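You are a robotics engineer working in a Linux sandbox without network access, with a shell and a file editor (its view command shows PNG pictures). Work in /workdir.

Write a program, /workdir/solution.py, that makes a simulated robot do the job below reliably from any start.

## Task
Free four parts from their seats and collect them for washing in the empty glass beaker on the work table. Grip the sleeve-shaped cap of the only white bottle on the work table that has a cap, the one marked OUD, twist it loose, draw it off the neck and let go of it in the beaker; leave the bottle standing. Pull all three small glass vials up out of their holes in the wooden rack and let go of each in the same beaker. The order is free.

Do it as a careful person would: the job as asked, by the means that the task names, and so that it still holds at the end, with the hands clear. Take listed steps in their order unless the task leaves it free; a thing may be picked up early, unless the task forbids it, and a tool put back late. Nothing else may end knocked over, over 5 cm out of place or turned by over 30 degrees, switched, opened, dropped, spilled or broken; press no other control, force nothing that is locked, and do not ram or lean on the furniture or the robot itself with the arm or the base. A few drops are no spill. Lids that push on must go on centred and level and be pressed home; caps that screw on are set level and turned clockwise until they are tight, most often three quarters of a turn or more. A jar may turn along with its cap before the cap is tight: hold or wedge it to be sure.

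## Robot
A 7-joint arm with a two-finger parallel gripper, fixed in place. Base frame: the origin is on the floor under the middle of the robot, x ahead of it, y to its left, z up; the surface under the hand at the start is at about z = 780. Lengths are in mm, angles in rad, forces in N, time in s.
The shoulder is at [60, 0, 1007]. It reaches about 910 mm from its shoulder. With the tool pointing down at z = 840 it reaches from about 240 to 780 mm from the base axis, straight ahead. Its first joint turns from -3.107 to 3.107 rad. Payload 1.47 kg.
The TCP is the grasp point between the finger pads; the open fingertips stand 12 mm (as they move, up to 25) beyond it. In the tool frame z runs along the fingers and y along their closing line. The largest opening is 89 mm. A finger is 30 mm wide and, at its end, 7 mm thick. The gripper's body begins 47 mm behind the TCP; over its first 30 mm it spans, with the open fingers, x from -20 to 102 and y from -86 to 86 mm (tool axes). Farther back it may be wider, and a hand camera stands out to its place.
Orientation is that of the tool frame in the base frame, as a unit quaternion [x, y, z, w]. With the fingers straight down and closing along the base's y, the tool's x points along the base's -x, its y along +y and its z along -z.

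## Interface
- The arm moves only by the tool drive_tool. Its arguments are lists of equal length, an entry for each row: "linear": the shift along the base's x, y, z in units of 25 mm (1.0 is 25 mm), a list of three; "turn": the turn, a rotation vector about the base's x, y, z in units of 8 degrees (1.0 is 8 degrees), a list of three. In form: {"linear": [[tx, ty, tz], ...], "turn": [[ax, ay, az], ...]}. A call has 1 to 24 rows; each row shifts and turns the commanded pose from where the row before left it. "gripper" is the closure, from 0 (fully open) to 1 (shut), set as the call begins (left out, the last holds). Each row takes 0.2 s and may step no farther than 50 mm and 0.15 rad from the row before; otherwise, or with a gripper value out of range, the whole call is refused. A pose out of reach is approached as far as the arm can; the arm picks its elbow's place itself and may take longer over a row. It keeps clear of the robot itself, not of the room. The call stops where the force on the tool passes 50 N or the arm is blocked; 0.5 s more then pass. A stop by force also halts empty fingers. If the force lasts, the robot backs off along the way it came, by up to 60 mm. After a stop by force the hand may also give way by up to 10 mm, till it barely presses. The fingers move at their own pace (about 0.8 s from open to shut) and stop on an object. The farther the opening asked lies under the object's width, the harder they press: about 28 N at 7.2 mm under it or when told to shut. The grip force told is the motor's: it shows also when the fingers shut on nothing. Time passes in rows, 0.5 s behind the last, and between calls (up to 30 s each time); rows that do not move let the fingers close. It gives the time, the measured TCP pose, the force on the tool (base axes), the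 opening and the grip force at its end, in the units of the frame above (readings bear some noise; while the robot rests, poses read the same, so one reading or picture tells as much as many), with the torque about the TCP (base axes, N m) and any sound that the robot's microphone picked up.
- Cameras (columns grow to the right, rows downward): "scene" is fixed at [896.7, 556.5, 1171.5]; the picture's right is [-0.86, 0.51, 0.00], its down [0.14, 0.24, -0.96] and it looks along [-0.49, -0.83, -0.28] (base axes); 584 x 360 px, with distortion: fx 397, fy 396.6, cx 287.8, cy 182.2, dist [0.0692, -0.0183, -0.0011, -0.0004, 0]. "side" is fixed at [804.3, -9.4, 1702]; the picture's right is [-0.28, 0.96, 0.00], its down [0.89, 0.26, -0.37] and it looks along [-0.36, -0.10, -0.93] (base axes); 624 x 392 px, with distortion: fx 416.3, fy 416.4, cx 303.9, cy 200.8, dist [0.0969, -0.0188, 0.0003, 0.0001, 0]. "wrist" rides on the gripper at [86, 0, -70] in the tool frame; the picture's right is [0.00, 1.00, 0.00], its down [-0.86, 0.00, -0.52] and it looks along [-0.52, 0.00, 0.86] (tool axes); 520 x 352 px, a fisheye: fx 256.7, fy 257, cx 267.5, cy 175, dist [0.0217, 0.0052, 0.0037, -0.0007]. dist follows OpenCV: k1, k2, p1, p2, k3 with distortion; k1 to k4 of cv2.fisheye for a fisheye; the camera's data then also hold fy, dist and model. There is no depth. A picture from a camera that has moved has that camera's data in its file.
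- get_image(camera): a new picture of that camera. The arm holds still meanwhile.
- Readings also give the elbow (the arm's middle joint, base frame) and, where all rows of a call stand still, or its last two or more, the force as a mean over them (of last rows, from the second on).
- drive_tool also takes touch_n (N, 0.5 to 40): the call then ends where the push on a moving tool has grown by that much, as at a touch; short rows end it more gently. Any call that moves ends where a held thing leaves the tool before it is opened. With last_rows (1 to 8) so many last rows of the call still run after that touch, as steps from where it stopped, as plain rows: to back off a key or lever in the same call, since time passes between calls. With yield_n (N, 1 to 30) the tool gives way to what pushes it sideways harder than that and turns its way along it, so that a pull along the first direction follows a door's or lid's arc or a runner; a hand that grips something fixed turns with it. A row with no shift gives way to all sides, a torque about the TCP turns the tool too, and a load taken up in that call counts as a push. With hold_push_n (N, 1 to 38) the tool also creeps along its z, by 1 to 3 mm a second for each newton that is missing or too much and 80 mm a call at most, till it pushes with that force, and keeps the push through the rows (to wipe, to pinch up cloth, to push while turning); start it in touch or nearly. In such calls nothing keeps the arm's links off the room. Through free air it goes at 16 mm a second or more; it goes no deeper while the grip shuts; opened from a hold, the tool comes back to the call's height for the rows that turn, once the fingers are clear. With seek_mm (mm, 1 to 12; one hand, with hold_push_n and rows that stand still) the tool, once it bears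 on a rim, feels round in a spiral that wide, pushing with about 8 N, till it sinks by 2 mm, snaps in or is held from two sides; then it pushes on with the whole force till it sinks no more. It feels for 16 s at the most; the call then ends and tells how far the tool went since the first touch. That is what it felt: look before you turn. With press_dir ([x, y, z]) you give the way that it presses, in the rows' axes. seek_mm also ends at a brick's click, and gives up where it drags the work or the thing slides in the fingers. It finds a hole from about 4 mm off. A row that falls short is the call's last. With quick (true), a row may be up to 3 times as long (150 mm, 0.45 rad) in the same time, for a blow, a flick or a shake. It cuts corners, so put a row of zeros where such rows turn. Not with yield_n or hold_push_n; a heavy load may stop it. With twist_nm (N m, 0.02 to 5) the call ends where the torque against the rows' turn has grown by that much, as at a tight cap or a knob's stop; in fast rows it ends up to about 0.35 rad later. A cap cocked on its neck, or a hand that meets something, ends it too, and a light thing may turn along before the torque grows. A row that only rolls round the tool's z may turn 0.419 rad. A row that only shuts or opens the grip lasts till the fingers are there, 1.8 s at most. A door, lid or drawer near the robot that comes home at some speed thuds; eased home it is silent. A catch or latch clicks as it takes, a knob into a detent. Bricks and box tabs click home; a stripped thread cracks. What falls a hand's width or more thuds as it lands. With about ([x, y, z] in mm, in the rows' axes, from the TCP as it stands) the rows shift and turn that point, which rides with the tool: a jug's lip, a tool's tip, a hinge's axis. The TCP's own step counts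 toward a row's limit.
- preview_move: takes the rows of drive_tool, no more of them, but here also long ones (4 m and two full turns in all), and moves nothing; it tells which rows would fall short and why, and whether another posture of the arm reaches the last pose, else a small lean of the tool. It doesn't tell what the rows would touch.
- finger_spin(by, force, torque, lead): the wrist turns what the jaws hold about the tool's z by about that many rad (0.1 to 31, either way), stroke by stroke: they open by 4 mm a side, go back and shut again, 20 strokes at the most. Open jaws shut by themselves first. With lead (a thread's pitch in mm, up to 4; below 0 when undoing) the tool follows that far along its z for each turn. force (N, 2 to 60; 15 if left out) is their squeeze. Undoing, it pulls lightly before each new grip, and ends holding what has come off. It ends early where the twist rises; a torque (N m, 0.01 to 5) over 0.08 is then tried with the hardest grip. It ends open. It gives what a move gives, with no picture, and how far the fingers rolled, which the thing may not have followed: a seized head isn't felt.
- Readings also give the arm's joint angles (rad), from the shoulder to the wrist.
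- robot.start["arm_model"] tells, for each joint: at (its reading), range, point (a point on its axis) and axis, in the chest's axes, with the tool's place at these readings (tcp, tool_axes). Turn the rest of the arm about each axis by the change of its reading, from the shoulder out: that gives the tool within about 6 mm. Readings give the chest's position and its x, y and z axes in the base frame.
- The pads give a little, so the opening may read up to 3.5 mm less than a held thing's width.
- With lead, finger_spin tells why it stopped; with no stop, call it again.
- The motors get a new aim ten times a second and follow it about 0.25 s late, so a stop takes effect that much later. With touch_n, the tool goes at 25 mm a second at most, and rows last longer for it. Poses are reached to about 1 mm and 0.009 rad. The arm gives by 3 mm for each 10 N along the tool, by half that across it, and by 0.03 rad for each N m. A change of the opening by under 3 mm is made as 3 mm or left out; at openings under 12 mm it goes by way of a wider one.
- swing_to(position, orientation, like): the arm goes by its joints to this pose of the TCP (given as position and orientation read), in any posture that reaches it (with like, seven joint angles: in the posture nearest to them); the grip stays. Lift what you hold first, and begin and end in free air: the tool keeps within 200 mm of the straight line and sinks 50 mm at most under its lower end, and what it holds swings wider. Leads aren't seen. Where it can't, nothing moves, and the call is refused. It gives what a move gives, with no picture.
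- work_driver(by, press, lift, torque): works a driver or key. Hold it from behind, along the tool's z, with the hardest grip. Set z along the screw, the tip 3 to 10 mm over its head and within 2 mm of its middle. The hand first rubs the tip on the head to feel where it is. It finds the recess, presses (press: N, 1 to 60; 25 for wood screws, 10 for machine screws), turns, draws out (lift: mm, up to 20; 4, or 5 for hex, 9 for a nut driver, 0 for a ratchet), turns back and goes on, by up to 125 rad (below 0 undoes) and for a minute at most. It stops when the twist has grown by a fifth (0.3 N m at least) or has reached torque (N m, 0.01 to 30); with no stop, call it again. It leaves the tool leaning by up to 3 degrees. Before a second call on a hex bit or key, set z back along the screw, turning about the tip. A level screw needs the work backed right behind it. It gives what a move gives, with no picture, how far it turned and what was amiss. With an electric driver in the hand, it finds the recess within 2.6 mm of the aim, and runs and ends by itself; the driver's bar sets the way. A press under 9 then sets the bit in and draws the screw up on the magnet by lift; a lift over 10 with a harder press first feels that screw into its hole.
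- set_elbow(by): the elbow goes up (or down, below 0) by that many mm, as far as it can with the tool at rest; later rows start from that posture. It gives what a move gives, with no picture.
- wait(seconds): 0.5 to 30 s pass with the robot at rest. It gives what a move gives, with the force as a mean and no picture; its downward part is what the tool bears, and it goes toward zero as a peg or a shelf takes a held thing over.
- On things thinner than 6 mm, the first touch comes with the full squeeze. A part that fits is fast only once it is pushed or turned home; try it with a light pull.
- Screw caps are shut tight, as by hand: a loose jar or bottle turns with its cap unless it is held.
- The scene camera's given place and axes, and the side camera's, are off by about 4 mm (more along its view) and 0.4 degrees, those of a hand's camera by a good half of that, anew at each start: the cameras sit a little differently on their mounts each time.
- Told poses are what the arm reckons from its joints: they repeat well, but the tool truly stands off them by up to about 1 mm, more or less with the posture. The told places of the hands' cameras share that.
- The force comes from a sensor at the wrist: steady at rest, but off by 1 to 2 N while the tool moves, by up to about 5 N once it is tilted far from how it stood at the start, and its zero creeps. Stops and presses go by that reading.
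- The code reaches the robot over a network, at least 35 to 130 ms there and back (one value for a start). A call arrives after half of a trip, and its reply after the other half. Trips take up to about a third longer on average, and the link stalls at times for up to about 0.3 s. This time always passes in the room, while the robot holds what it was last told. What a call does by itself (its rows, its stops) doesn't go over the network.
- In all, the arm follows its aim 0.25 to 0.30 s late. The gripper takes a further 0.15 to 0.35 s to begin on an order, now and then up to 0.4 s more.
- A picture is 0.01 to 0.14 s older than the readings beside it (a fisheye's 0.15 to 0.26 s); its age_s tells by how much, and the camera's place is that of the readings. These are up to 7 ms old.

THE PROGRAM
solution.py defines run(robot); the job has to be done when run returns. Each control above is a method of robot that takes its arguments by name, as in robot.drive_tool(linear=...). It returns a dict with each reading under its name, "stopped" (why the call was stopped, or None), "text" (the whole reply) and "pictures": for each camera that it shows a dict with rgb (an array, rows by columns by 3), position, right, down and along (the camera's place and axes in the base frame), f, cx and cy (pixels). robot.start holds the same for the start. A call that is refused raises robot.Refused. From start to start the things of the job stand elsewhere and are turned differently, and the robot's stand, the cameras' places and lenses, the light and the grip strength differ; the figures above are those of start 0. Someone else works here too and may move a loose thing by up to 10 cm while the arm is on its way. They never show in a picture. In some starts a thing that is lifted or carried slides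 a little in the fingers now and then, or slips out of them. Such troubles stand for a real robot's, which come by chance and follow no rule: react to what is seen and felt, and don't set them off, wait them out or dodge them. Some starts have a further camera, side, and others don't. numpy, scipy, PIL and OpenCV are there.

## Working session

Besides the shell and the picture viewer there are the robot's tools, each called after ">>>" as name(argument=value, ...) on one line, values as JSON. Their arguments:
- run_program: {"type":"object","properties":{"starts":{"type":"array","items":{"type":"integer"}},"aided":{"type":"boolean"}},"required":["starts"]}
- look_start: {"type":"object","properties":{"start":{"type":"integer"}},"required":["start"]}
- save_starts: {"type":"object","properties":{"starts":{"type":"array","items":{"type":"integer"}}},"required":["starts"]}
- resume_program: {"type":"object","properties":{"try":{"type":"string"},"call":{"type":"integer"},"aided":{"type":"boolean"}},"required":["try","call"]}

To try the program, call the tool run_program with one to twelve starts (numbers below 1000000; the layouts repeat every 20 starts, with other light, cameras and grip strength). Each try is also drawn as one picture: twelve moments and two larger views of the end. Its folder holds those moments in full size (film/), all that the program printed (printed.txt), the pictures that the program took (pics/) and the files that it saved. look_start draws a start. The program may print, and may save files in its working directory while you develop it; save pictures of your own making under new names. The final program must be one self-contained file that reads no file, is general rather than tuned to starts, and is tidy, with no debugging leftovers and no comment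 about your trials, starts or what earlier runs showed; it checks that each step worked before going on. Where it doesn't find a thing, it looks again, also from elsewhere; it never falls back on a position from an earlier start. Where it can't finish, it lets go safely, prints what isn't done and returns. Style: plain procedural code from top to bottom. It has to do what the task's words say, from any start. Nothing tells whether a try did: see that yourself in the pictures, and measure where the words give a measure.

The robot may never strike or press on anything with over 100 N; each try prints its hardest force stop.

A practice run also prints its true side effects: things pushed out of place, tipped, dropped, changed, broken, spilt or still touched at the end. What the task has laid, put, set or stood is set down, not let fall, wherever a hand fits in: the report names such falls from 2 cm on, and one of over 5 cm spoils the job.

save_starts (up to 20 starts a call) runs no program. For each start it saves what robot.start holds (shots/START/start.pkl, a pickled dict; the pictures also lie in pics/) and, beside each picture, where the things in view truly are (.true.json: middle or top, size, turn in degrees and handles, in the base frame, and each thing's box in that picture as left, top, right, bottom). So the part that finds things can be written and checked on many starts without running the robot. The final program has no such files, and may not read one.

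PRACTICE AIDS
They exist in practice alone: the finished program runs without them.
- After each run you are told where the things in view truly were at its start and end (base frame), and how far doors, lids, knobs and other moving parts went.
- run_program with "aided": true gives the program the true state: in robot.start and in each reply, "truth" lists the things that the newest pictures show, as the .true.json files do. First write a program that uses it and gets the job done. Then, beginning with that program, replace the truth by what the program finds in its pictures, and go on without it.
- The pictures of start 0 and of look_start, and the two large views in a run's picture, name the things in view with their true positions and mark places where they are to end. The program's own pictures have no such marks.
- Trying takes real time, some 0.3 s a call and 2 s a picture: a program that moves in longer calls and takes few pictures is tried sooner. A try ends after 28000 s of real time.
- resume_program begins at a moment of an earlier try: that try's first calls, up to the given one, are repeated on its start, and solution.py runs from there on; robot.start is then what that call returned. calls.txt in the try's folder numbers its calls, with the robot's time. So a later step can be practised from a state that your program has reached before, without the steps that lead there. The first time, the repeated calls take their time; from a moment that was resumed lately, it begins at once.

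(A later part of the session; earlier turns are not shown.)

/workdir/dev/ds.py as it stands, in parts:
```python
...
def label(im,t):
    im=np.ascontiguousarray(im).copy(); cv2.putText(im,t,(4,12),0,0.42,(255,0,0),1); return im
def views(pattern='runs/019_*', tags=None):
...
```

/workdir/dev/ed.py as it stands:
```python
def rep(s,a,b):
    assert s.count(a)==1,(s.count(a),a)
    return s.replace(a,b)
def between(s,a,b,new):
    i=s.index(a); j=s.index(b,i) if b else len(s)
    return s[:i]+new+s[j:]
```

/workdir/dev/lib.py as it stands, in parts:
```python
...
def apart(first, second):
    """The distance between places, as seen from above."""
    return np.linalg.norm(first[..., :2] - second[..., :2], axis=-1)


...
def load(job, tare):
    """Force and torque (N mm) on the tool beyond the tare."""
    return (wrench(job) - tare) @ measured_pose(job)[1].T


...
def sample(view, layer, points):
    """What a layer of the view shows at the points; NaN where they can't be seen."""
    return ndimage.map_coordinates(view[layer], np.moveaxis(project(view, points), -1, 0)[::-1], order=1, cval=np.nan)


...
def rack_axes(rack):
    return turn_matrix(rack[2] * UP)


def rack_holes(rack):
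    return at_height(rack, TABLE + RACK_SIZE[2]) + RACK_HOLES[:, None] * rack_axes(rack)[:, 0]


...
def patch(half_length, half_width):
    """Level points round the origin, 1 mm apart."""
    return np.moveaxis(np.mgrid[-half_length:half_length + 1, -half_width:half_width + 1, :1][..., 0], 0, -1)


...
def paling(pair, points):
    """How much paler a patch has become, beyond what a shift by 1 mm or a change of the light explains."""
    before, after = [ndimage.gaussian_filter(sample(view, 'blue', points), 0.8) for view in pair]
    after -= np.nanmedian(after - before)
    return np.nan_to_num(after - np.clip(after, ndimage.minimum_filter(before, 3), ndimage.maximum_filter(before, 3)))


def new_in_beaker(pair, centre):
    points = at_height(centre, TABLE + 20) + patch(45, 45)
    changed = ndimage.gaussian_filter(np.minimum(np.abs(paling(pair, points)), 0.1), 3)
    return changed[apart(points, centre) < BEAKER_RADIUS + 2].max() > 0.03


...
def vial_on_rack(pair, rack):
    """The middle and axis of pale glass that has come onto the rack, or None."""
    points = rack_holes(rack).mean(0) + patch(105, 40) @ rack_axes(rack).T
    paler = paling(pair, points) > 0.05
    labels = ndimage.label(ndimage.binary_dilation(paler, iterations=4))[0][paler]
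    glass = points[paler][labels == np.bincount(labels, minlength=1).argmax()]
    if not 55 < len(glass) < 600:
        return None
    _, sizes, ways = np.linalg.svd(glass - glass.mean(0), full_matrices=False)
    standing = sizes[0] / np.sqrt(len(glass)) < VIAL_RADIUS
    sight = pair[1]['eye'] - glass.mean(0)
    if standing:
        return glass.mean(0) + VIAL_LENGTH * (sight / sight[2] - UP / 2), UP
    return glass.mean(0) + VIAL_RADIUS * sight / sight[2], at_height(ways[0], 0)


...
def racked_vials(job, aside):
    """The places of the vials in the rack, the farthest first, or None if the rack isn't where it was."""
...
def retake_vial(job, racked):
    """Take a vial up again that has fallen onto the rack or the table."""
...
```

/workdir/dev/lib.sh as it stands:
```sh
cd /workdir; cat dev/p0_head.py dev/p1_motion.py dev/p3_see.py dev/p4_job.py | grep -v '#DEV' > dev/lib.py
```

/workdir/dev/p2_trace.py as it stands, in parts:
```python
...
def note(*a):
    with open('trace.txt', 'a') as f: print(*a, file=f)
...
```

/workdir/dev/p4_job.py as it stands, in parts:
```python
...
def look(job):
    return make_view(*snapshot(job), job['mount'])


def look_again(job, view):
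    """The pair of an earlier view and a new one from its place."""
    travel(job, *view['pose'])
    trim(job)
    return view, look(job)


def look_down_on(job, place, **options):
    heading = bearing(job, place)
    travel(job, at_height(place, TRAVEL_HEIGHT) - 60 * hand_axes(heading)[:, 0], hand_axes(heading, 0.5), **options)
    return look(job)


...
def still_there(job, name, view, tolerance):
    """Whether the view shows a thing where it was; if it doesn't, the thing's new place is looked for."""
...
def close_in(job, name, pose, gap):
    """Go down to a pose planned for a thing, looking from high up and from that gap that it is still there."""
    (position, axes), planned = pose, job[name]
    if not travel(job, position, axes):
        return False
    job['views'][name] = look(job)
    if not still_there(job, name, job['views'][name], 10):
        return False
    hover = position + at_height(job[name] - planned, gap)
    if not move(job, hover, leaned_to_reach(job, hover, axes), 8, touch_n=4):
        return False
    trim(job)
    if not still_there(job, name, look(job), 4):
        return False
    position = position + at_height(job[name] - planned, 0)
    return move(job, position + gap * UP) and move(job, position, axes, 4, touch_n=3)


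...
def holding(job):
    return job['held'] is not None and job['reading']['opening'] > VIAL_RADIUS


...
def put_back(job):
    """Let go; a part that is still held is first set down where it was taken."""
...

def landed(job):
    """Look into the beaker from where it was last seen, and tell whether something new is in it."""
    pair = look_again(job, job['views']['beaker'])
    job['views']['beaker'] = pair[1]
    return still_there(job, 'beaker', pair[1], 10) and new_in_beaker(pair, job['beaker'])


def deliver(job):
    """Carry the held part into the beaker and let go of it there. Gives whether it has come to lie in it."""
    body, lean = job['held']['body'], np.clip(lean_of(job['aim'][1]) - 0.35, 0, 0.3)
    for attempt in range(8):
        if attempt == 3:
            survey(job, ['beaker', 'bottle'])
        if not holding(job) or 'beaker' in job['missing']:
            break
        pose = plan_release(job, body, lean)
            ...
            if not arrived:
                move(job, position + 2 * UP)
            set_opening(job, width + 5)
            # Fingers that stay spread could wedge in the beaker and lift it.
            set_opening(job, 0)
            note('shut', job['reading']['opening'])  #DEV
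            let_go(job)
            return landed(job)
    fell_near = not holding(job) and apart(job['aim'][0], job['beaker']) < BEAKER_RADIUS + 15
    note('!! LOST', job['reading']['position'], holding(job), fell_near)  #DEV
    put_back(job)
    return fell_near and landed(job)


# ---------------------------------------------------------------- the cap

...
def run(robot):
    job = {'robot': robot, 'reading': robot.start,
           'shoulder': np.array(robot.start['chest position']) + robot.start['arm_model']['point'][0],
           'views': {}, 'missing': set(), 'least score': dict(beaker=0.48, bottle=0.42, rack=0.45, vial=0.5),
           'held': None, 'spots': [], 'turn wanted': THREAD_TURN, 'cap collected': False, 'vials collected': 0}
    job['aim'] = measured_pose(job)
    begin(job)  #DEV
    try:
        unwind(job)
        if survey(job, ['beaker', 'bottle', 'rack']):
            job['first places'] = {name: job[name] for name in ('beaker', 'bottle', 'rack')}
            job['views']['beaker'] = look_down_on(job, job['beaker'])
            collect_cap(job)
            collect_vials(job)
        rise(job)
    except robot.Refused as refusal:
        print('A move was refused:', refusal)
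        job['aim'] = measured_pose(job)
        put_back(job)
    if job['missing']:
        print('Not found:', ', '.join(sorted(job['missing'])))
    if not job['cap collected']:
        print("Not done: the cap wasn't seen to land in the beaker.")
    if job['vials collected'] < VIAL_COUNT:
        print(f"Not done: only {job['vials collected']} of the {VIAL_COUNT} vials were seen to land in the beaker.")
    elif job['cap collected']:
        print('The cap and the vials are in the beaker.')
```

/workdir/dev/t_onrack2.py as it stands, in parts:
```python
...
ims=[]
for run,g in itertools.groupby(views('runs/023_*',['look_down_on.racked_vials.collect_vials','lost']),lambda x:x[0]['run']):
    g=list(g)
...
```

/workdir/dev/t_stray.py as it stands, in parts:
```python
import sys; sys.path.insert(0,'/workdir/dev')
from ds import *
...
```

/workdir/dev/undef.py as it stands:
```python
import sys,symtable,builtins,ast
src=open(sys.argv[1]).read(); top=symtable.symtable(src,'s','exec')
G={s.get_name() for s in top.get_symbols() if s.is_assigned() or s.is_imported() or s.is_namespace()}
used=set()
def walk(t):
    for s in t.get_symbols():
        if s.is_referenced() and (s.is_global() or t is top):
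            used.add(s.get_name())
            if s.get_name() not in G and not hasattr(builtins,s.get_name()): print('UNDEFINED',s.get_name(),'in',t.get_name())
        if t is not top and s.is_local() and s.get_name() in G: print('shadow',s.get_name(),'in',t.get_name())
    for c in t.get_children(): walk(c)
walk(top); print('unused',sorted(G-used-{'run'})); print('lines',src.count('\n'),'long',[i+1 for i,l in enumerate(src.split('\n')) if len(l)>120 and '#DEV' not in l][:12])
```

```bash
cd /workdir; cat > dev/t_onrack.py <<'EOF'
import sys; sys.path.insert(0,'/workdir/dev')
from ds import *
from lib import *
import itertools, lib, os
if not os.path.exists('/tmp/onrack.pkl'):
    C=[]
    def add(e0,v0,e,v):
        r=e['belief']['rack']
        vs=[t for t in e['known']['vials'] if 804.5<t['centre'][2]<830 and apart(np.array(t['centre']),e['belief']['beaker'])>40 and all(apart(np.array(t['centre']),np.array(o['centre']))>2 for o in e0['known']['vials'])]
        P=rack_holes(r).mean(0)+patch(105,40)@rack_axes(r).T
        C.append((e['name'],vs,P,[sample(x,'blue',P) for x in (v0,v)]))
    for _,g in itertools.groupby(views('runs/023_*',['look_down_on.racked_vials.collect_vials','lost']),lambda x:x[0]['run']):
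        g=list(g)
        for (e0,v0),(e,v) in zip(g,g[1:]):
            if e['tag']=='lost': add(e0,v0,e,v)
    for _,g in itertools.groupby(views('runs/026_*',['look_down_on.racked_vials.collect_vials','look_again.retake_vial.collect_vials']),lambda x:x[0]['run']):
        g=list(g)
        for e,v in g:
            if 'retake' in e['tag']: add(*g[0],e,v)
    pickle.dump(C,open('/tmp/onrack.pkl','wb'))
C=pickle.load(open('/tmp/onrack.pkl','rb'))
for thr,loc,crop in ((0.05,0,(19,14)),(0.05,25,(19,14)),(0.035,25,(19,14)),(0.025,25,(19,14)),(0.035,41,(15,10))):
    pos=[];neg=[]
    for name,vs,P,(b,a) in C:
        sl=np.s_[crop[0]:-crop[0],crop[1]:-crop[1]]
        b,a=[ndimage.gaussian_filter(x[sl],0.8) for x in (b,a)]; Q=P[sl]
        a=a-(ndimage.median_filter(np.nan_to_num(a-b),loc) if loc else np.nanmedian(a-b))
        paler=a-ndimage.maximum_filter(b,3)>thr
        labels=ndimage.label(ndimage.binary_dilation(paler,iterations=4))[0][paler]
        glass=Q[paler][labels==np.bincount(labels,minlength=1).argmax()]
        if vs: pos.append('%d%s'%(len(glass),'' if len(glass) and min(apart(glass.mean(0),np.array(t['centre'])) for t in vs)<18 else 'x'))
        else: neg.append(len(glass))
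    print(thr,loc,crop,*pos,'|',*sorted(neg)[-8:])
EOF
python3 dev/t_onrack.py
```

```text
0.05 0 (19, 14) 162 414 121 112 176 382 143 135 250 294 147 17 77 93 75 65 98 110 48 46 46 50x 81x 66x 48x 71x 145x 148 134 13 17 3 270 | 4 5 5 6 7 8 13 30
0.05 25 (19, 14) 157 345 84 102 168 220 141 138 247 288 146 17 70 80 61 58 84 79 52 47 48 47 41 46 50 51 48 75 131 25 22 19 248 | 4 5 5 7 8 9 13 28
0.035 25 (19, 14) 169 406 114 122 180 256 152 144 272 309 162 45 92 108 99 103 120 120 76 62 61 107 85 55 64 65 64 129 138 41 34 34 264 | 8 9 9 11 12 14 15 31
0.025 25 (19, 14) 178 535 135 140 190 287 164 155 293 327 177 68 112 131 128 135 156 185 138 124 109 134 118 113 117 117 78 155 141 52 49 47 275 | 15 16 18 23 25 30 34 34
0.035 41 (15, 10) 171 441 179 128 198 382 156 144 278 319 176 46 98 125 97 95 136 166 107 90 91 138 115 92 94 94 107 160 139 47 50 47 284 | 9 10 10 11 14 16 18 32
```

```bash
cd /workdir/dev; python3 - <<'EOF'
from ed import *
s=open('p3_see.py').read()
s=rep(s,"    after -= np.nanmedian(after - before)\n","    after -= ndimage.median_filter(np.nan_to_num(after - before), 41)\n")
s=rep(s,"patch(105, 40)","patch(90, 30)")
s=rep(s,"paling(pair, points) > 0.05","paling(pair, points) > 0.03")
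s=rep(s,"55 < len(glass) < 600","45 < len(glass) < 700")
open('p3_see.py','w').write(s)
s=open('p4_job.py').read()
s=between(s,"    fell_near = not holding","# ---------------------------------------------------------------- the cap","""    note('!! LOST', job['reading']['position'], holding(job))  #DEV
    put_back(job)
    return False


""")
s=between(s,"def landed","def deliver",'''def landed(job):
    """Look into the beaker as before the release, and tell whether something new is in it."""
    pair = look_again(job, job['views']['approach'])
    return still_there(job, 'beaker', pair[1], 10) and new_in_beaker(pair, job['beaker'])


''')
s=rep(s,"""    job['views'][name] = look(job)
    if not still_there(job, name, job['views'][name], 10):""","""    job['views']['approach'] = look(job)
    if not still_there(job, name, job['views']['approach'], 10):""")
s=rep(s,"            job['views']['beaker'] = look_down_on(job, job['beaker'])\n","")
open('p4_job.py','w').write(s)
EOF
cd ..; sh dev/lib.sh; python3 dev/undef.py dev/lib.py; sed -n '/finding things/,$p' dev/lib.py
```

```text
unused []
lines 1124 long []
# ---------------------------------------------------------------- finding things

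# For each thing: how to guess its place in a view, how to fit it there, and the least score of a find.
FINDERS = dict(beaker=(guess_beaker, fit_beaker, 0.52),
               bottle=(guess_bottle, fit_bottle, 0.54),
               rack=(guess_rack, fit_rack, 0.45),
               vial=(lambda view: [], fit_vial, 0.5))


def snapshot(job):
    follow(job, [], still=1)
    reply = job['robot'].get_image(camera='wrist')
    return reply['pictures']['wrist'], measured_pose(job), job['reading']['opening']


def look(job):
    return make_view(*snapshot(job), job['mount'])


def look_again(job, view):
    """The pair of an earlier view and a new one from its place."""
    travel(job, *view['pose'])
    trim(job)
    return view, look(job)


def look_down_on(job, place, **options):
    heading = bearing(job, place)
    travel(job, at_height(place, TRAVEL_HEIGHT) - 60 * hand_axes(heading)[:, 0], hand_axes(heading, 0.5), **options)
    return look(job)


def find(job, name, views):
    """Look for a thing all over the views and note its place."""
    guess, fit, least = FINDERS[name]
    fits = [fit(view, place) for view in views for place in guess(view)]
    if name == 'bottle' and 'beaker' in job:
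        fits = [(score, place) for score, place in fits if apart(place, job['beaker']) > 45]
    score, place = max(fits, key=lambda found: found[0], default=(0.0, None))
    if score >= least:
        job[name] = place
    return score >= least


def find_again(job, name, view):
    """Look for a thing where it was, else all over the view."""
    score, place = FINDERS[name][1](view, job[name])
    if score < job['least score'][name]:
        return find(job, name, [view])
    job[name] = place
    return True


def survey(job, names):
    """Look over the table from high up, and from further places as long as one of the things is missing."""
    job['missing'] -= set(names)
    for lookouts in LOOKOUTS:
        snapshots = []
        for place in np.array(lookouts, float):
            travel(job, place, hand_axes(place[1] / 2600, 0.8), step=45)
            snapshots.append(snapshot(job))
        if 'mount' not in job:
            job['mount'] = np.median([camera_mount(*taken) for taken in snapshots], 0)
        views = [make_view(*taken, job['mount']) for taken in snapshots]
        job['views'].setdefault('table', views)
        names = [name for name in names if not find(job, name, views)]
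        if not names:
            return True
    job['missing'] |= set(names)
    return False


def still_there(job, name, view, tolerance):
    """Whether the view shows a thing where it was; if it doesn't, the thing's new place is looked for."""
    before = job[name]
    if find_again(job, name, view):
        return apart(job[name], before) < tolerance
    if name == 'vial' or (survey(job, [name]) and apart(job[name], before) < 10):
        # The thing may only show faintly from here: ask for less next time.
        job['least score'][name] -= 0.03
    return False


def close_in(job, name, pose, gap):
    """Go down to a pose planned for a thing, looking from high up and from that gap that it is still there."""
    (position, axes), planned = pose, job[name]
    if not travel(job, position, axes):
        return False
    job['views']['approach'] = look(job)
    if not still_there(job, name, job['views']['approach'], 10):
        return False
    hover = position + at_height(job[name] - planned, gap)
    if not move(job, hover, leaned_to_reach(job, hover, axes), 8, touch_n=4):
        return False
    trim(job)
    if not still_there(job, name, look(job), 4):
        return False
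    position = position + at_height(job[name] - planned, 0)
    return move(job, position + gap * UP) and move(job, position, axes, 4, touch_n=3)


def racked_vials(job, aside):
    """The places of the vials in the rack, the farthest first, or None if the rack isn't where it was."""
    before = job['rack']
    view = look_down_on(job, before + aside * rack_axes(before)[:, 0], gripper=0.0)
    if not still_there(job, 'rack', view, 6):
        job['views'].pop('rack', None)
        return None
    job['views'].setdefault('rack', view)
    for name in ('beaker', 'bottle'):
        if apart(job[name], job['rack']) < 350:
            find_again(job, name, view)
    fits = sorted((fit_vial(view, hole[:2]) for hole in rack_holes(job['rack'])), key=lambda fit: -fit[0])
    expected = max(VIAL_COUNT - job['vials collected'], 1)
    vials = [place for score, place in fits[:expected] if score >= job['least score']['vial']]
    return sorted(vials, key=lambda place: -apart(place, job['shoulder']))


def on_free_table(job, points, margin):
    """Whether the points are in reach and beside the beaker, the bottle and the rack, as these stand and stood."""
    free = apart(points, job['shoulder']) < 790
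    for places in (job, job['first places']):
        beyond = np.abs((points - at_height(places['rack'], 0)) @ rack_axes(places['rack'])) - RACK_SIZE / 2
        free &= beyond[..., :2].max(-1) > margin
        free &= np.minimum(apart(points, places['beaker']), apart(points, places['bottle'])) > BEAKER_RADIUS + margin
    return free


def survey_again(job):
    """Pairs of the first views of the table and new ones."""
    rise(job)
    set_opening(job, FULL_OPENING)
    pairs = [look_again(job, view) for view in job['views']['table']]
    for name in job['first places']:
        find(job, name, [view for _, view in pairs])
    return pairs


def find_dropped_cap(job):
    """The middle and axis of the cap on the table, or None."""
    pairs, grid = survey_again(job), table_grid(2.0) + 12 * UP
    changes = np.median([ndimage.gaussian_filter(np.abs(new_spots(pair, 'light', grid)), 4) for pair in pairs], 0)
    for guess in peaks(grid, changes * on_free_table(job, grid, 10), 3, 40):
        if changes[apart(grid, guess) < 1].max() < 0.06:
            break
        score, middle, axis = fit_loose_cap(look_down_on(job, guess, touch_n=6), guess)
        if score > 0.52 and on_free_table(job, middle, 10):
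            return middle, axis
    return None


def find_dropped_vial(job):
    """The middle and axis of a vial on the table, or None."""
    pairs, grid = survey_again(job), table_grid(2.0) + 12 * UP
    changes = np.median([new_spots(pair, 'amber', grid) for pair in pairs], 0)
    fits = [fit_loose_vial(pairs, guess) for guess in peaks(grid, changes * on_free_table(job, grid, 4), 8, 20)]
    fits = [fit for fit in fits if fit[0] > 0.048 and on_free_table(job, fit[1], 4)]
    return max(fits, key=lambda fit: fit[0])[1:] if fits else None


# ---------------------------------------------------------------- carrying

def holding(job):
    return job['held'] is not None and job['reading']['opening'] > VIAL_RADIUS


def note_held(job, radius, ends):
    """Note where a cylinder was gripped, and points round both its ends in the tool frame."""
    position, axes = measured_pose(job)
    across = np.linalg.svd(np.diff(ends, axis=0))[2][1:]
    rim = ring((0, 0), radius, 0.0, 12)[:, :2] @ across
    job['held'] = dict(pose=(position, axes), body=(np.concatenate([end + rim for end in ends]) - position) @ axes)


def let_go(job):
    """Open the fingers a little and lift the hand clear."""
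    job['held'] = None
    set_opening(job, job['reading']['opening'] + 5)
    rise(job, 8)


def put_back(job):
    """Let go; a part that is still held is first set down where it was taken."""
    if holding(job):
        position, axes = job['held']['pose']
        if apart(job['aim'][0], position) > 3:
            travel(job, position, axes)
        move(job, position, axes, 4, touch_n=3)
    let_go(job)


def lift_part(job):
    """Lift the gripped part a little. Gives False, with the hand clear, if it sticks or slips."""
    if move(job, job['aim'][0] + 25 * UP, step=4, touch_n=12) and holding(job):
        return True
    put_back(job)
    return False


def pick_up(job, middle, axis, radius, length, racked):
    """Grip a dropped part from above, across its axis, and lift it."""
    for opening in 2 * radius + np.array([24, 12]):
        pose = plan_loose_grip(job, middle - 0.55 * radius * UP, axis, opening, racked)
        if pose is not None:
            break
    else:
        return False
    set_opening(job, opening)
    if not travel(job, *pose, touch_n=6):
        return False
    trim(job)
    if not move(job, *pose, 4, touch_n=3):
        move(job, job['aim'][0] + 1.5 * UP)
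    if job['aim'][0][2] - pose[0][2] > 8 or not 1.5 * radius < set_opening(job, 0) < 2 * radius + 4:
        let_go(job)
        return False
    # Where a lying part ends is known only roughly.
    half = length * (0.5 if axis[2] else 0.75) * axis
    note_held(job, radius, [middle - half, middle + half])
    return lift_part(job)


def landed(job):
    """Look into the beaker as before the release, and tell whether something new is in it."""
    pair = look_again(job, job['views']['approach'])
    return still_there(job, 'beaker', pair[1], 10) and new_in_beaker(pair, job['beaker'])


def deliver(job):
    """Carry the held part into the beaker and let go of it there. Gives whether it has come to lie in it."""
    body, lean = job['held']['body'], np.clip(lean_of(job['aim'][1]) - 0.35, 0, 0.3)
    for attempt in range(8):
        if attempt == 3:
            survey(job, ['beaker', 'bottle'])
        if not holding(job) or 'beaker' in job['missing']:
            break
        pose = plan_release(job, body, lean)
        if pose is None:
            continue
        arrived = close_in(job, 'beaker', pose, RELEASE_DEPTH + 40)
        (position, axes), width = job['aim'], job['reading']['opening']
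        depth = BEAKER_RIM - position[2] + finger_tip(width)
        if depth > 0:
            job['spots'].append(((position + axes @ body.mean(0))[:2] - job['beaker'], width / 2 + VIAL_RADIUS + 5))
        elif depth > -VIAL_LENGTH:
            # It has met the rim, so it sticks out of the fingers farther than was thought.
            body = body * [1.3, 1, 1]
        if arrived or depth > max(RELEASE_DEPTH - 4 - 6 * attempt, LEAST_DEPTH):
            if not arrived:
                move(job, position + 2 * UP)
            set_opening(job, width + 5)
            # Fingers that stay spread could wedge in the beaker and lift it.
            set_opening(job, 0)
            let_go(job)
            return landed(job)
    put_back(job)
    return False


# ---------------------------------------------------------------- the cap

def grip_cap(job, pose):
    """Grip the cap's narrow upper part. Gives the tare of the force sensor, or None."""
    rise(job)
    set_opening(job, 70)
    if close_in(job, 'bottle', pose, 22):
        follow(job, [], still=4)
        tare = wrench(job)
        width = set_opening(job, 0)
        if abs(width - 2 * BOTTLE_OUTLINE[-1, 0]) < 1.5:
            return tare
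        set_opening(job, 70)
    return None


def turn_cap(job, tare, angle, tight):
    """One stroke, ending with open fingers. Gives how far the cap turned on its neck."""
    turned = 0.0
    going = press_and_turn(job, tare, [4, 8, 12, 16], np.zeros(4)) and press_and_turn(job, tare, [20, 22], [0, 0])
    if going and tight:
        going = press_and_turn(job, tare, np.r_[28, 33, 37, np.full(11, 41), 34, 28, 22, 22],
                               np.r_[np.zeros(4), np.linspace(0.03, 0.8, 14)])
        if going and footing(job, tare)[2] > 150:
            # The bottle has turned along with its cap: turn it back.
            press_and_turn(job, tare, np.full(8, 12), np.linspace(-0.1, -0.8, 8))
            going = False
        turned = 0.8 * going
    while going and turned < angle - 0.05:
        part = min(angle - turned, 0.8)
        going = press_and_turn(job, tare, np.full(8, 22), np.linspace(part / 8, part, 8))
        turned += part * going
    push = footing(job, tare)[0]
    press_and_turn(job, tare, np.linspace(push, -1, 5)[1:], np.zeros(4))
    set_opening(job, 70)
    job['aim'] = measured_pose(job)
    return turned


def draw_cap(job):
    """Lift the cap off its neck. Gives whether it came free."""
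    heading = bearing(job, job['bottle'])
    lean = next((lean for lean in np.arange(0, 1.3, 0.03)
                 if in_reach(job, *cap_grip(job['bottle'], CAP_LEDGE + 30, heading, lean))), 1.3)
    tare = grip_cap(job, cap_grip(job['bottle'], CAP_LEDGE + 4, heading, lean, 9.0))
    if tare is None:
        return False
    position = job['aim'][0]
    note_held(job, CAP_RADIUS, [at_height(job['bottle'], z + 3) for z in (CAP_TOP - CAP_LENGTH, CAP_TOP)])
    for lift in (6, 25):
        move(job, position + lift * UP, step=3, still=4)
        if load(job, tare)[0][2] < -1.5:
            # The bottle hangs on the cap: set it down and turn on.
            move(job, position, step=2)
            job['held'] = None
            set_opening(job, 70)
            job['turn wanted'] += 1.6
            return False
    return True


def unscrew_cap(job):
    """Turn the cap stroke by stroke till it can be drawn off."""
    turned, setbacks = 0.0, 0
    while setbacks < 10 and 'bottle' not in job['missing']:
        left = job['turn wanted'] - turned
        if left < 0.1:
            if draw_cap(job):
                return True
            setbacks += 1
            continue
        lean, first, last = plan_strokes(job)
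        height = CAP_LEDGE + 1 + THREAD_RISE * min(turned, THREAD_TURN)
        tare = grip_cap(job, cap_grip(job['bottle'], height, first, lean))
        angle = 0.0 if tare is None else turn_cap(job, tare, min(last - first, left), not turned)
        turned += angle
        setbacks += not angle
    return False


def retake_cap(job):
    """Take the cap up again after it has fallen, from the table or from the neck."""
    found = find_dropped_cap(job)
    return pick_up(job, *found, CAP_RADIUS, CAP_LENGTH, rack_holes(job['rack'])) if found else draw_cap(job)


def collect_cap(job):
    if not unscrew_cap(job):
        return
    job['cap collected'] = deliver(job)
    for _ in range(3):
        if not job['cap collected'] and 'beaker' not in job['missing']:
            job['cap collected'] = retake_cap(job) and deliver(job)


# ---------------------------------------------------------------- the vials

def pull_vial(job, vials):
    """Pull one of the vials up out of its hole."""
    for index, vial in enumerate(vials):
        pose = plan_vial_grip(job, vial, vials[:index] + vials[index + 1:])
        if pose is not None:
            break
    else:
        return False
    job['vial'] = vial
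    set_opening(job, 24)
    if not close_in(job, 'vial', pose, 35) or abs(set_opening(job, 0) - 2 * VIAL_RADIUS) > 3:
        let_go(job)
        return False
    note_held(job, VIAL_RADIUS, [at_height(job['vial'], z) for z in (VIAL_TOP - VIAL_LENGTH, VIAL_TOP)])
    return lift_part(job)


def retake_vial(job, racked):
    """Take a vial up again that has fallen onto the rack or the table."""
    found = vial_on_rack(look_again(job, job['views']['rack']), job['rack'])
    if found and pick_up(job, *found, VIAL_RADIUS, VIAL_LENGTH, racked):
        return True
    found = find_dropped_vial(job)
    return found and pick_up(job, *found, VIAL_RADIUS, VIAL_LENGTH, racked)


def collect_vials(job):
    """Bring the vials into the beaker till the rack is empty, counting after each that none is astray."""
    searches, setbacks = 2, 0
    while setbacks < 15 and not job['missing'] & {'beaker', 'rack'}:
        vials = racked_vials(job, aside=(0, -35, 35)[setbacks % 3])
        if vials is None:
            taken = False
        elif job['vials collected'] + len(vials) < VIAL_COUNT and searches:
            searches -= 1
            taken = retake_vial(job, vials)
        elif vials:
            searches = 3
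            taken = pull_vial(job, vials[::-1] if setbacks % 4 > 1 else vials)
        else:
            return
        if taken and deliver(job):
            job['vials collected'] += 1
        else:
            setbacks += 1


# ---------------------------------------------------------------- the job

def run(robot):
    job = {'robot': robot, 'reading': robot.start,
           'shoulder': np.array(robot.start['chest position']) + robot.start['arm_model']['point'][0],
           'views': {}, 'missing': set(), 'least score': dict(beaker=0.48, bottle=0.42, rack=0.45, vial=0.5),
           'held': None, 'spots': [], 'turn wanted': THREAD_TURN, 'cap collected': False, 'vials collected': 0}
    job['aim'] = measured_pose(job)
    try:
        unwind(job)
        if survey(job, ['beaker', 'bottle', 'rack']):
            job['first places'] = {name: job[name] for name in ('beaker', 'bottle', 'rack')}
            collect_cap(job)
            collect_vials(job)
        rise(job)
    except robot.Refused as refusal:
        print('A move was refused:', refusal)
        job['aim'] = measured_pose(job)
        put_back(job)
    if job['missing']:
        print('Not found:', ', '.join(sorted(job['missing'])))
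    if not job['cap collected']:
        print("Not done: the cap wasn't seen to land in the beaker.")
    if job['vials collected'] < VIAL_COUNT:
        print(f"Not done: only {job['vials collected']} of the {VIAL_COUNT} vials were seen to land in the beaker.")
    elif job['cap collected']:
        print('The cap and the vials are in the beaker.')
```

```bash
cd /workdir && sh dev/lib.sh && python3 dev/undef.py dev/lib.py && wc -l dev/lib.py && sed -n 1,420p dev/lib.py
```

```text
unused []
lines 1124 long []
1124 dev/lib.py
"""Pull three vials from their rack, unscrew the bottle's cap and let go of all four in the beaker.

Lengths are in mm, angles in rad and forces in N, in the base frame unless said otherwise.
"""
import cv2
import numpy as np
from scipy import ndimage
from scipy.spatial.transform import Rotation

UP = np.array([0.0, 0.0, 1.0])
TABLE = 780.0

# Shapes of the things; outlines are (radius, height over the table).
BOTTLE_OUTLINE = np.array([(34.5, 2), (34.5, 102), (32, 110), (26, 118), (18, 124), (14, 130),
                           (14, 144), (12.3, 145), (12.3, 155)])
CAP_RADIUS, CAP_LENGTH = 14.0, 25.0
CAP_LEDGE, CAP_TOP = TABLE + 146, TABLE + 155
THREAD_RISE, THREAD_TURN = 3.0 / (2 * np.pi), 7.0
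BEAKER_RADIUS, BEAKER_RIM = 34.1, TABLE + 94.5
RACK_SIZE = np.array([168.0, 40.0, 20.0])
RACK_HOLES = 26.0 * (np.arange(6) - 2.5)
VIAL_RADIUS, VIAL_LENGTH, VIAL_TOP = 6.0, 36.0, TABLE + 42
RACK_HOLE_WIDTH = 13.5
VIAL_MOUTH = 5.3
VIAL_COUNT = 3

# The arm and its hand.
FULL_OPENING = 89.0
WRIST_BACK, WRIST_SIDE, WRIST_REACH = 247.0, 76.0, 636.0
JOINT_STIFFNESS = np.array([1200.0, 1200.0, 800.0, 800.0, 800.0, 640.0, 640.0]) * 1e3
TOOL_GIVE = np.array([0.15, 0.15, 0.3, 3e-5, 3e-5, 3e-5])
FINGER_EDGES = np.array([[(-15.2, 0, -30), (-15.2, 0, -5)], [(-11, 0, -1.7), (11, 0, -1.7)],
                         [(15.2, 2.5, -1.2), (15.2, 6, -1.2)], [(15.2, 7, -3), (15.2, 7, -16)]])
CAMERA_MOUNT = np.array([86.0, 0.0, -70.0])
TRAVEL_HEIGHT = CAP_TOP + 75
RELEASE_DEPTH, LEAST_DEPTH = 36.0, 13.0
LOOKOUTS = [[(400, 0, 1150), (400, -260, 1150), (400, 260, 1150)],
            [(480, 400, 1100), (520, 130, 1100), (520, -130, 1100), (480, -400, 1100)],
            [(280, -400, 1100), (320, -130, 1100), (320, 130, 1100), (280, 400, 1100)]]


# ---------------------------------------------------------------- moving

def at_height(point, z):
    return np.array([point[0], point[1], z], float)


def apart(first, second):
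    """The distance between places, as seen from above."""
    return np.linalg.norm(first[..., :2] - second[..., :2], axis=-1)


def unit(vectors):
    return vectors / (np.linalg.norm(vectors, axis=-1, keepdims=True) + 1e-9)


def turn_matrix(vector):
    return Rotation.from_rotvec(vector).as_matrix()


def hand_axes(heading, lean=0.0):
    """Tool axes with the camera's side toward the heading and the fingers leaning that way."""
    return Rotation.from_euler('ZYX', [heading, -lean, np.pi]).as_matrix()


def measured_pose(job):
    reading = job['reading']
    return np.array(reading['position'], float), Rotation.from_quat(reading['orientation']).as_matrix()


def bearing(job, point):
    return np.arctan2(point[1] - job['shoulder'][1], point[0] - job['shoulder'][0])


def heading_of(axes):
    return np.arctan2(axes[0, 1], -axes[1, 1])


def lean_of(axes):
    return np.arcsin(axes[2, 0])


def wrap(angle):
    return (angle + np.pi) % (2 * np.pi) - np.pi


def in_reach(job, position, axes):
    way = position - WRIST_BACK * axes[:, 2] - job['shoulder']
    along = way @ axes[:, 2]
    across = np.linalg.norm(way - along * axes[:, 2])
    return np.hypot(across - WRIST_SIDE, along) < WRIST_REACH


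def leaned_to_reach(job, position, axes):
    """The axes, leaned outward by as little as it takes to reach the position."""
    hinge = hand_axes(bearing(job, position))[:, 1]
    for extra in np.arange(0.0, 1.1, 0.03):
        leaned = turn_matrix(hinge * extra) @ axes
        if in_reach(job, position, leaned):
            break
    return leaned


def follow(job, poses, still=0, **options):
    """Drive through the poses, one a row. Gives False if the move was stopped."""
    poses = list(poses)
    poses += [poses[-1] if poses else job['aim']] * still
    for first in range(0, len(poses), 24):
        linear, turn = [], []
        for position, axes in poses[first:first + 24]:
            linear.append(((position - job['aim'][0]) / 25).tolist())
            turn.append((Rotation.from_matrix(axes @ job['aim'][1].T).as_rotvec() / np.radians(8)).tolist())
            job['aim'] = position, axes
        job['reading'] = job['robot'].drive_tool(linear=linear, turn=turn, **options)
        if job['reading']['stopped']:
            job['aim'] = measured_pose(job)
            return False
    return True


def move(job, position, axes=None, step=30.0, **options):
    """Go straight to a pose; the wrist rolls the way that keeps it off its joint's ends."""
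    start, start_axes = job['aim']
    axes = start_axes if axes is None else axes
    first, last = bearing(job, start), bearing(job, position)
    roll = last + wrap(heading_of(axes) - last) - first - wrap(heading_of(start_axes) - first)
    tilt = Rotation.from_matrix(turn_matrix(-roll * UP) @ axes @ start_axes.T).as_rotvec()
    rows = int(max(np.linalg.norm(position - start) / step, (abs(roll) + np.linalg.norm(tilt)) / 0.14)) + 1
    shares = np.arange(1, rows + 1) / rows
    poses = [(start + s * (position - start), turn_matrix(s * roll * UP) @ turn_matrix(s * tilt) @ start_axes)
             for s in shares]
    return follow(job, poses, **options)


def trim(job):
    """In free air, take out what the tool stands off its aim."""
    aim = job['aim']
    position, axes = measured_pose(job)
    if np.linalg.norm(position - aim[0]) > 1.0 or Rotation.from_matrix(axes @ aim[1].T).magnitude() > 0.012:
        job['aim'] = position, axes
        move(job, *aim, step=3.0)


def set_opening(job, width):
    """Open or shut the fingers and give the opening that they come to."""
    follow(job, [], still=3, gripper=float(np.clip(1 - width / FULL_OPENING, 0, 1)))
    return job['reading']['opening']


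def rise(job, step=20.0):
    position, axes = job['aim']
    if position[2] > TRAVEL_HEIGHT - 5:
        return True
    top = at_height(position, TRAVEL_HEIGHT)
    return move(job, top, leaned_to_reach(job, top, axes), step)


def travel(job, position, axes, **options):
    """Go over everything on the table to a place above the position."""
    top = at_height(position, max(position[2], TRAVEL_HEIGHT))
    return rise(job) and move(job, top, leaned_to_reach(job, top, axes), **options)


def unwind(job):
    """Open the hand and roll the wrist to the middle of its range."""
    position, axes = job['aim']
    roll = -job['reading']['joint angles'][6]
    follow(job, [(position, axes @ turn_matrix(share * roll * UP)) for share in np.arange(1, 9) / 8], gripper=0.0)


# ---------------------------------------------------------------- room for the hand

def finger_tip(opening):
    """How far the fingertips stand beyond the TCP."""
    return np.sqrt(55 ** 2 - (opening / 2 - 9) ** 2) - 30


def hand_boxes(opening):
    """One half of the hand as boxes in the tool frame: x, |y| and z, each from and to."""
    pad, tip = opening / 2, finger_tip(opening)
    return np.array([(-15, 15, pad, pad + 7, tip - 17, tip),
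                     (-15, 15, pad, pad + 13, tip - 39, tip - 17),
                     (-16, 16, pad, pad + 18, tip - 50, tip - 39),
                     (-16, 16, 0, pad + 32, tip - 72, tip - 50),
                     (-8, 8, 0, min(pad + 54, 87), -95, tip - 60),
                     (-28, 28, 0, 60, -90, -47),
                     (-42, 42, 0, 60, -290, -90),
                     (-58, -30, 0, 24, -122, -80),
                     (35, 80, 0, 6, -130, -85),
                     (70, 113, 0, 16, -105, -62)], float)


def finger_points(opening, count):
    """Points along the edges of the boxes of both fingers and the palm, box by box, in the tool frame."""
    boxes = [np.stack(np.meshgrid(box[:2], box[2:4], np.linspace(*box[4:], count)), -1).reshape(-1, 3)
             for box in hand_boxes(opening)[:6]]
    return np.concatenate([boxes, np.array(boxes) * [1, -1, 1]])


def clearance(points, position, axes, opening):
    """The least distance from the points to the hand, on its way straight down to the pose."""
    points = points[apart(points, position) < 250]
    if not len(points):
        return np.inf
    boxes = hand_boxes(opening)
    local = np.concatenate([(points - position - lift * UP) @ axes for lift in (0, 12, 30, 60)])
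    local[:, 1] = np.abs(local[:, 1])
    outside = np.maximum(np.maximum(boxes[:, ::2] - local[:, None], local[:, None] - boxes[:, 1::2]), 0)
    return np.sqrt((outside ** 2).sum(-1).min())


def ring(centre, radius, z, count):
    angles = np.arange(count) * 2 * np.pi / count
    return np.stack([centre[0] + radius * np.cos(angles), centre[1] + radius * np.sin(angles), np.full(count, z)], 1)


def bottle_points(job):
    heights = np.array([30, 55, 80, 102, 110, 118, 130, 144, 155])
    radii = np.interp(heights, BOTTLE_OUTLINE[:, 1], BOTTLE_OUTLINE[:, 0])
    return np.concatenate([ring(job['bottle'], r, TABLE + h, 18) for r, h in zip(radii, heights)])


def beaker_points(job):
    return np.concatenate([ring(job['beaker'], BEAKER_RADIUS + 3, BEAKER_RIM - d, 24) for d in (0, 20, 40, 60)])


def vial_points(vials):
    return np.array([ring(vial, VIAL_RADIUS, VIAL_TOP, 10) for vial in vials]).reshape(-1, 3)


def roomiest(plans, obstacles, opening):
    """Of plans given as (cost, position, axes), the best pose that keeps the hand off the obstacles.

    An obstacle is given as (points, gap that is needed, gap that is wished for).
    """
    best = np.inf, None
    for cost, position, axes in sorted(plans, key=lambda plan: plan[0]):
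        if cost >= best[0]:
            break
        for points, needed, wished in obstacles:
            gap = clearance(points, position, axes, opening)
            cost += 40 * max(0, 1 - gap / wished) if gap > needed else np.inf
        if cost < best[0]:
            best = cost, (position, axes)
    return best[1]


def plan_vial_grip(job, vial, others):
    """A pose for gripping a racked vial: if it can be, from straight above and near the pads' edge."""
    plans = []
    for swing in np.radians(np.arange(-180, 180, 15)):
        heading = job['rack'][2] + swing
        roll = abs(wrap(heading - bearing(job, vial)))
        for lean in np.radians([0, 10, 20, 30, 40, -20]):
            axes = hand_axes(heading, lean)
            for shift in (-9.0, -4.0, 4.0, 9.0):
                depth = min(17.0 - 15 * abs(np.sin(lean)) - shift * np.sin(lean), 16.0)
                position = at_height(vial, VIAL_TOP - depth) - axes @ [shift, 0, finger_tip(12)]
                if roll < 2.5 and depth > 9 and in_reach(job, position + 40 * UP, axes):
                    plans.append((2 * roll + 3 * abs(np.sin(swing)) + 10 * abs(lean) + 0.4 * shift, position, axes))
    return roomiest(plans, [(bottle_points(job), 3, 20), (beaker_points(job), 3, 20), (vial_points(others), 1, 5)], 24)


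def plan_loose_grip(job, tips, axis, opening, racked):
    """A pose with the fingers on both sides of a place, closing across the axis, with nothing else between them."""
    ahead = bearing(job, tips)
    headings = ahead + np.radians(np.arange(-135, 136, 15)) if axis[2] else np.arctan2(axis[1], axis[0]) + [0, np.pi]
    rack = rack_holes(job['rack']).mean(0) + 4 * patch(*RACK_SIZE[:2] / 8).reshape(-1, 3) @ rack_axes(job['rack']).T
    height = tips[2] + finger_tip(12) - finger_tip(opening)
    plans = []
    for heading in headings[np.abs(wrap(headings - ahead)) < 2.5]:
        for lean in (0.0, 0.3, -0.3):
            axes = leaned_to_reach(job, tips + 60 * UP, hand_axes(heading, lean))
            lowest = (finger_points(opening, 2) @ axes[2]).min()
            for shift in (-8, -4, 0, 4, 8):
                position = at_height(tips - axes @ [shift, 0, finger_tip(opening)], height - lowest)
                if axes[2, 2] < -0.85 and clearance(rack, position, axes, 12) > 0.5:
                    plans.append((abs(wrap(heading - ahead)) + 20 * abs(lean) + abs(shift), position, axes))
    return roomiest(plans, [(bottle_points(job), 3, 20), (beaker_points(job), 3, 20),
                            (rack, 0.5, 2), (vial_points(racked), 0.5, 5)], opening)


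def plan_release(job, body, lean):
    """A pose with the fingertips deep in the beaker and the held thing over a free spot of its floor.

    The thing's body is given as points in the tool frame. The first thing goes to one side and the
    others across from it, with the camera standing out toward the robot or the rack. Fingers that
    are far apart only dip in.
    """
    opening = job['reading']['opening'] + 4
    depth = RELEASE_DEPTH if opening < 29.5 else LEAST_DEPTH
    hand = np.concatenate([*finger_points(opening, 10), body])
    ahead = bearing(job, job['beaker'])
    side = np.sign(wrap(bearing(job, job['rack']) - ahead))
    plans = []
    for swing in np.radians(np.arange(-120, 121, 15)):
        wanted = hand_axes(ahead + swing, lean)
        axes = leaned_to_reach(job, at_height(job['beaker'], BEAKER_RIM + 50), wanted)
        cost = 2 * abs(swing - side * (1.05 if job['spots'] else -2.1)) + 100 * np.linalg.norm(axes[2] - wanted[2])
        centred = (at_height(job['beaker'], BEAKER_RIM - depth / 2)
                   + axes[:, 2] * (depth / 2 - 17 * lean - finger_tip(opening)))
        for shift in range(-8, 9):
            position = centred + shift * hand_axes(ahead + swing)[:, 0]
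            points = position + hand @ axes.T
            spread = apart(points[points[:, 2] < BEAKER_RIM + 1 + RELEASE_DEPTH - depth], job['beaker']).max()
            spot = (position + axes @ body.mean(0))[:2] - job['beaker']
            crowding = sum(max(0, room - apart(spot, taken)) for taken, room in job['spots'])
            plans.append((cost + crowding + 0.5 * abs(np.linalg.norm(spot) - 16)
                          + 2 * max(0, spread + 3.6 - BEAKER_RADIUS), position, axes))
    return roomiest(plans, [(bottle_points(job), 2, 24)], opening)


def cap_grip(centre, height, heading, lean, least_shift=0.0):
    """The pose for gripping the cap with the fingers' lowest corners at that height."""
    axes = hand_axes(heading, lean)
    shift = np.clip(20 * np.sin(lean), least_shift, 11.0)
    return at_height(centre, height + (15 - shift) * np.sin(lean)) - axes @ [-shift, 0, finger_tip(25)], axes


def plan_strokes(job):
    """The lean and the range of headings that turn the cap farthest in one stroke."""
    centre, plans = job['bottle'], []
    ahead = bearing(job, centre)
    for lean in np.radians([0, 15, 25, 35, 45, 55, 65]):
        half = 0.0
        while half < 1.8 and in_reach(job, *cap_grip(centre, CAP_TOP + 8, ahead + half + 0.05, lean)):
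            half += 0.05
        plans.append((half - 0.6 * lean ** 2 if half > 0 else -9 + lean, lean, ahead - half, ahead + half))
    return max(plans)[1:]


# ---------------------------------------------------------------- pressing

def wrench(job):
    """Force and torque (N mm) on the tool, as rows in the tool's axes."""
    reading = job['reading']
    force = reading.get('mean force', reading['ft_force'])
    return np.array([force, 1e3 * np.array(reading['wrist_torque'])]) @ measured_pose(job)[1]


def load(job, tare):
    """Force and torque (N mm) on the tool beyond the tare."""
    return (wrench(job) - tare) @ measured_pose(job)[1].T


def arm_give(job):
    """How far the tool shifts and turns for each unit of force and torque on it."""
    model = job['robot'].start['arm_model']
    points = np.array(model['point'] + [model['tcp']], float)
    joints = np.array(model['axis'], float)
    for i, change in enumerate(np.array(job['reading']['joint angles']) - model['at']):
        turn = turn_matrix(joints[i] * change)
        points[i + 1:] = (points[i + 1:] - points[i]) @ turn.T + points[i]
        joints[i + 1:] = joints[i + 1:] @ turn.T
    jacobian = np.hstack([np.cross(joints, points[-1] - points[:-1]), joints]).T
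    give = jacobian / JOINT_STIFFNESS @ jacobian.T
    axes = np.kron(np.eye(2), job['aim'][1])
    return give + axes * TOOL_GIVE @ axes.T


def footing(job, tare):
    """How the gripped bottle bears on the table: push, its moment off the middle, and twist."""
    force, torque = load(job, tare)
    moment = torque + np.cross(measured_pose(job)[0] - at_height(job['bottle'], TABLE), force)
    return force[2], np.array([-moment[1], moment[0], 0.0]), -moment[2]


def press_and_turn(job, tare, pushes, angles):
    """Press the bottle flat on the table by its cap while turning the cap; one push and angle a row."""
    push, off_middle, _ = footing(job, tare)
    (aim, aim_axes), (position, axes) = job['aim'], measured_pose(job)
    give = arm_give(job)
    lever = at_height(position - at_height(job['bottle'], 0), 0)
    righting = 0.7 * off_middle / (CAP_LEDGE - TABLE) if push > 8 else np.zeros(3)
    poses = []
    for row, (wanted, angle) in enumerate(zip(pushes, angles)):
        turn = turn_matrix(angle * UP)
        force = (wanted - push) * UP + righting * min(1, (row + 1) / 2)
        bend = give @ np.r_[force, np.cross(UP, wanted * turn @ lever - push * lever)]
        poses.append((aim + turn @ lever - lever + THREAD_RISE * angle * UP - bend[:3],
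                      turn_matrix(-bend[3:]) @ aim_axes @ axes.T @ turn @ axes))
    done = follow(job, poses, still=3)
    position, axes = measured_pose(job)
    across = axes[:2, 1]
    job['bottle'] = job['bottle'] + across * (((position + axes[:, 2] * 20)[:2] - job['bottle']) @ across)
    return done


# ---------------------------------------------------------------- seeing

def project(view, points):
    """The pixels (column, row) at which the wrist camera's fisheye shows the points."""
    local = (points - view['eye']) @ view['axes']
    off_axis = np.hypot(local[..., 0], local[..., 1]) + 1e-9
    angle = np.arctan2(off_axis, local[..., 2])
    stretch = angle * np.polyval(view['lens'], angle ** 2) / off_axis
    return view['middle'] + view['focal'] * local[..., :2] * stretch[..., None]


def sample(view, layer, points):
    """What a layer of the view shows at the points; NaN where they can't be seen."""
    return ndimage.map_coordinates(view[layer], np.moveaxis(project(view, points), -1, 0)[::-1], order=1, cval=np.nan)


def make_view(picture, pose, opening, mount):
    """A wrist picture as layers of log brightness and colour, with the hand blanked out."""
    position, axes = pose
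    view = dict(pose=pose, eye=position + axes @ mount,
                axes=np.array([picture['right'], picture['down'], picture['along']]).T,
                lens=np.r_[picture['dist'][::-1], 1.0], middle=np.array([picture['cx'], picture['cy']]),
                focal=np.array([picture['f'], picture['fy']]))
    colour = np.log(picture['rgb'].astype(float) + 12)
    view['whole'] = picture['rgb'].mean(-1) / 255
    rows, columns = np.indices(colour.shape[:2])
    hidden = (np.hypot(columns - picture['cx'], rows - picture['cy']) > 1.1 * picture['f']).astype(np.uint8)
    for box in hand_boxes(opening)[:6] + np.tile([-2.0, 2.0], 3):
        body = np.stack(np.meshgrid(*np.linspace(box[::2], box[1::2], 4).T), -1).reshape(-1, 3)
        for side in (-1, 1):
            pixels = project(view, position + body * [1, side, 1] @ axes.T)
            cv2.fillConvexPoly(hidden, cv2.convexHull(pixels.astype(np.int32)), 1)
```

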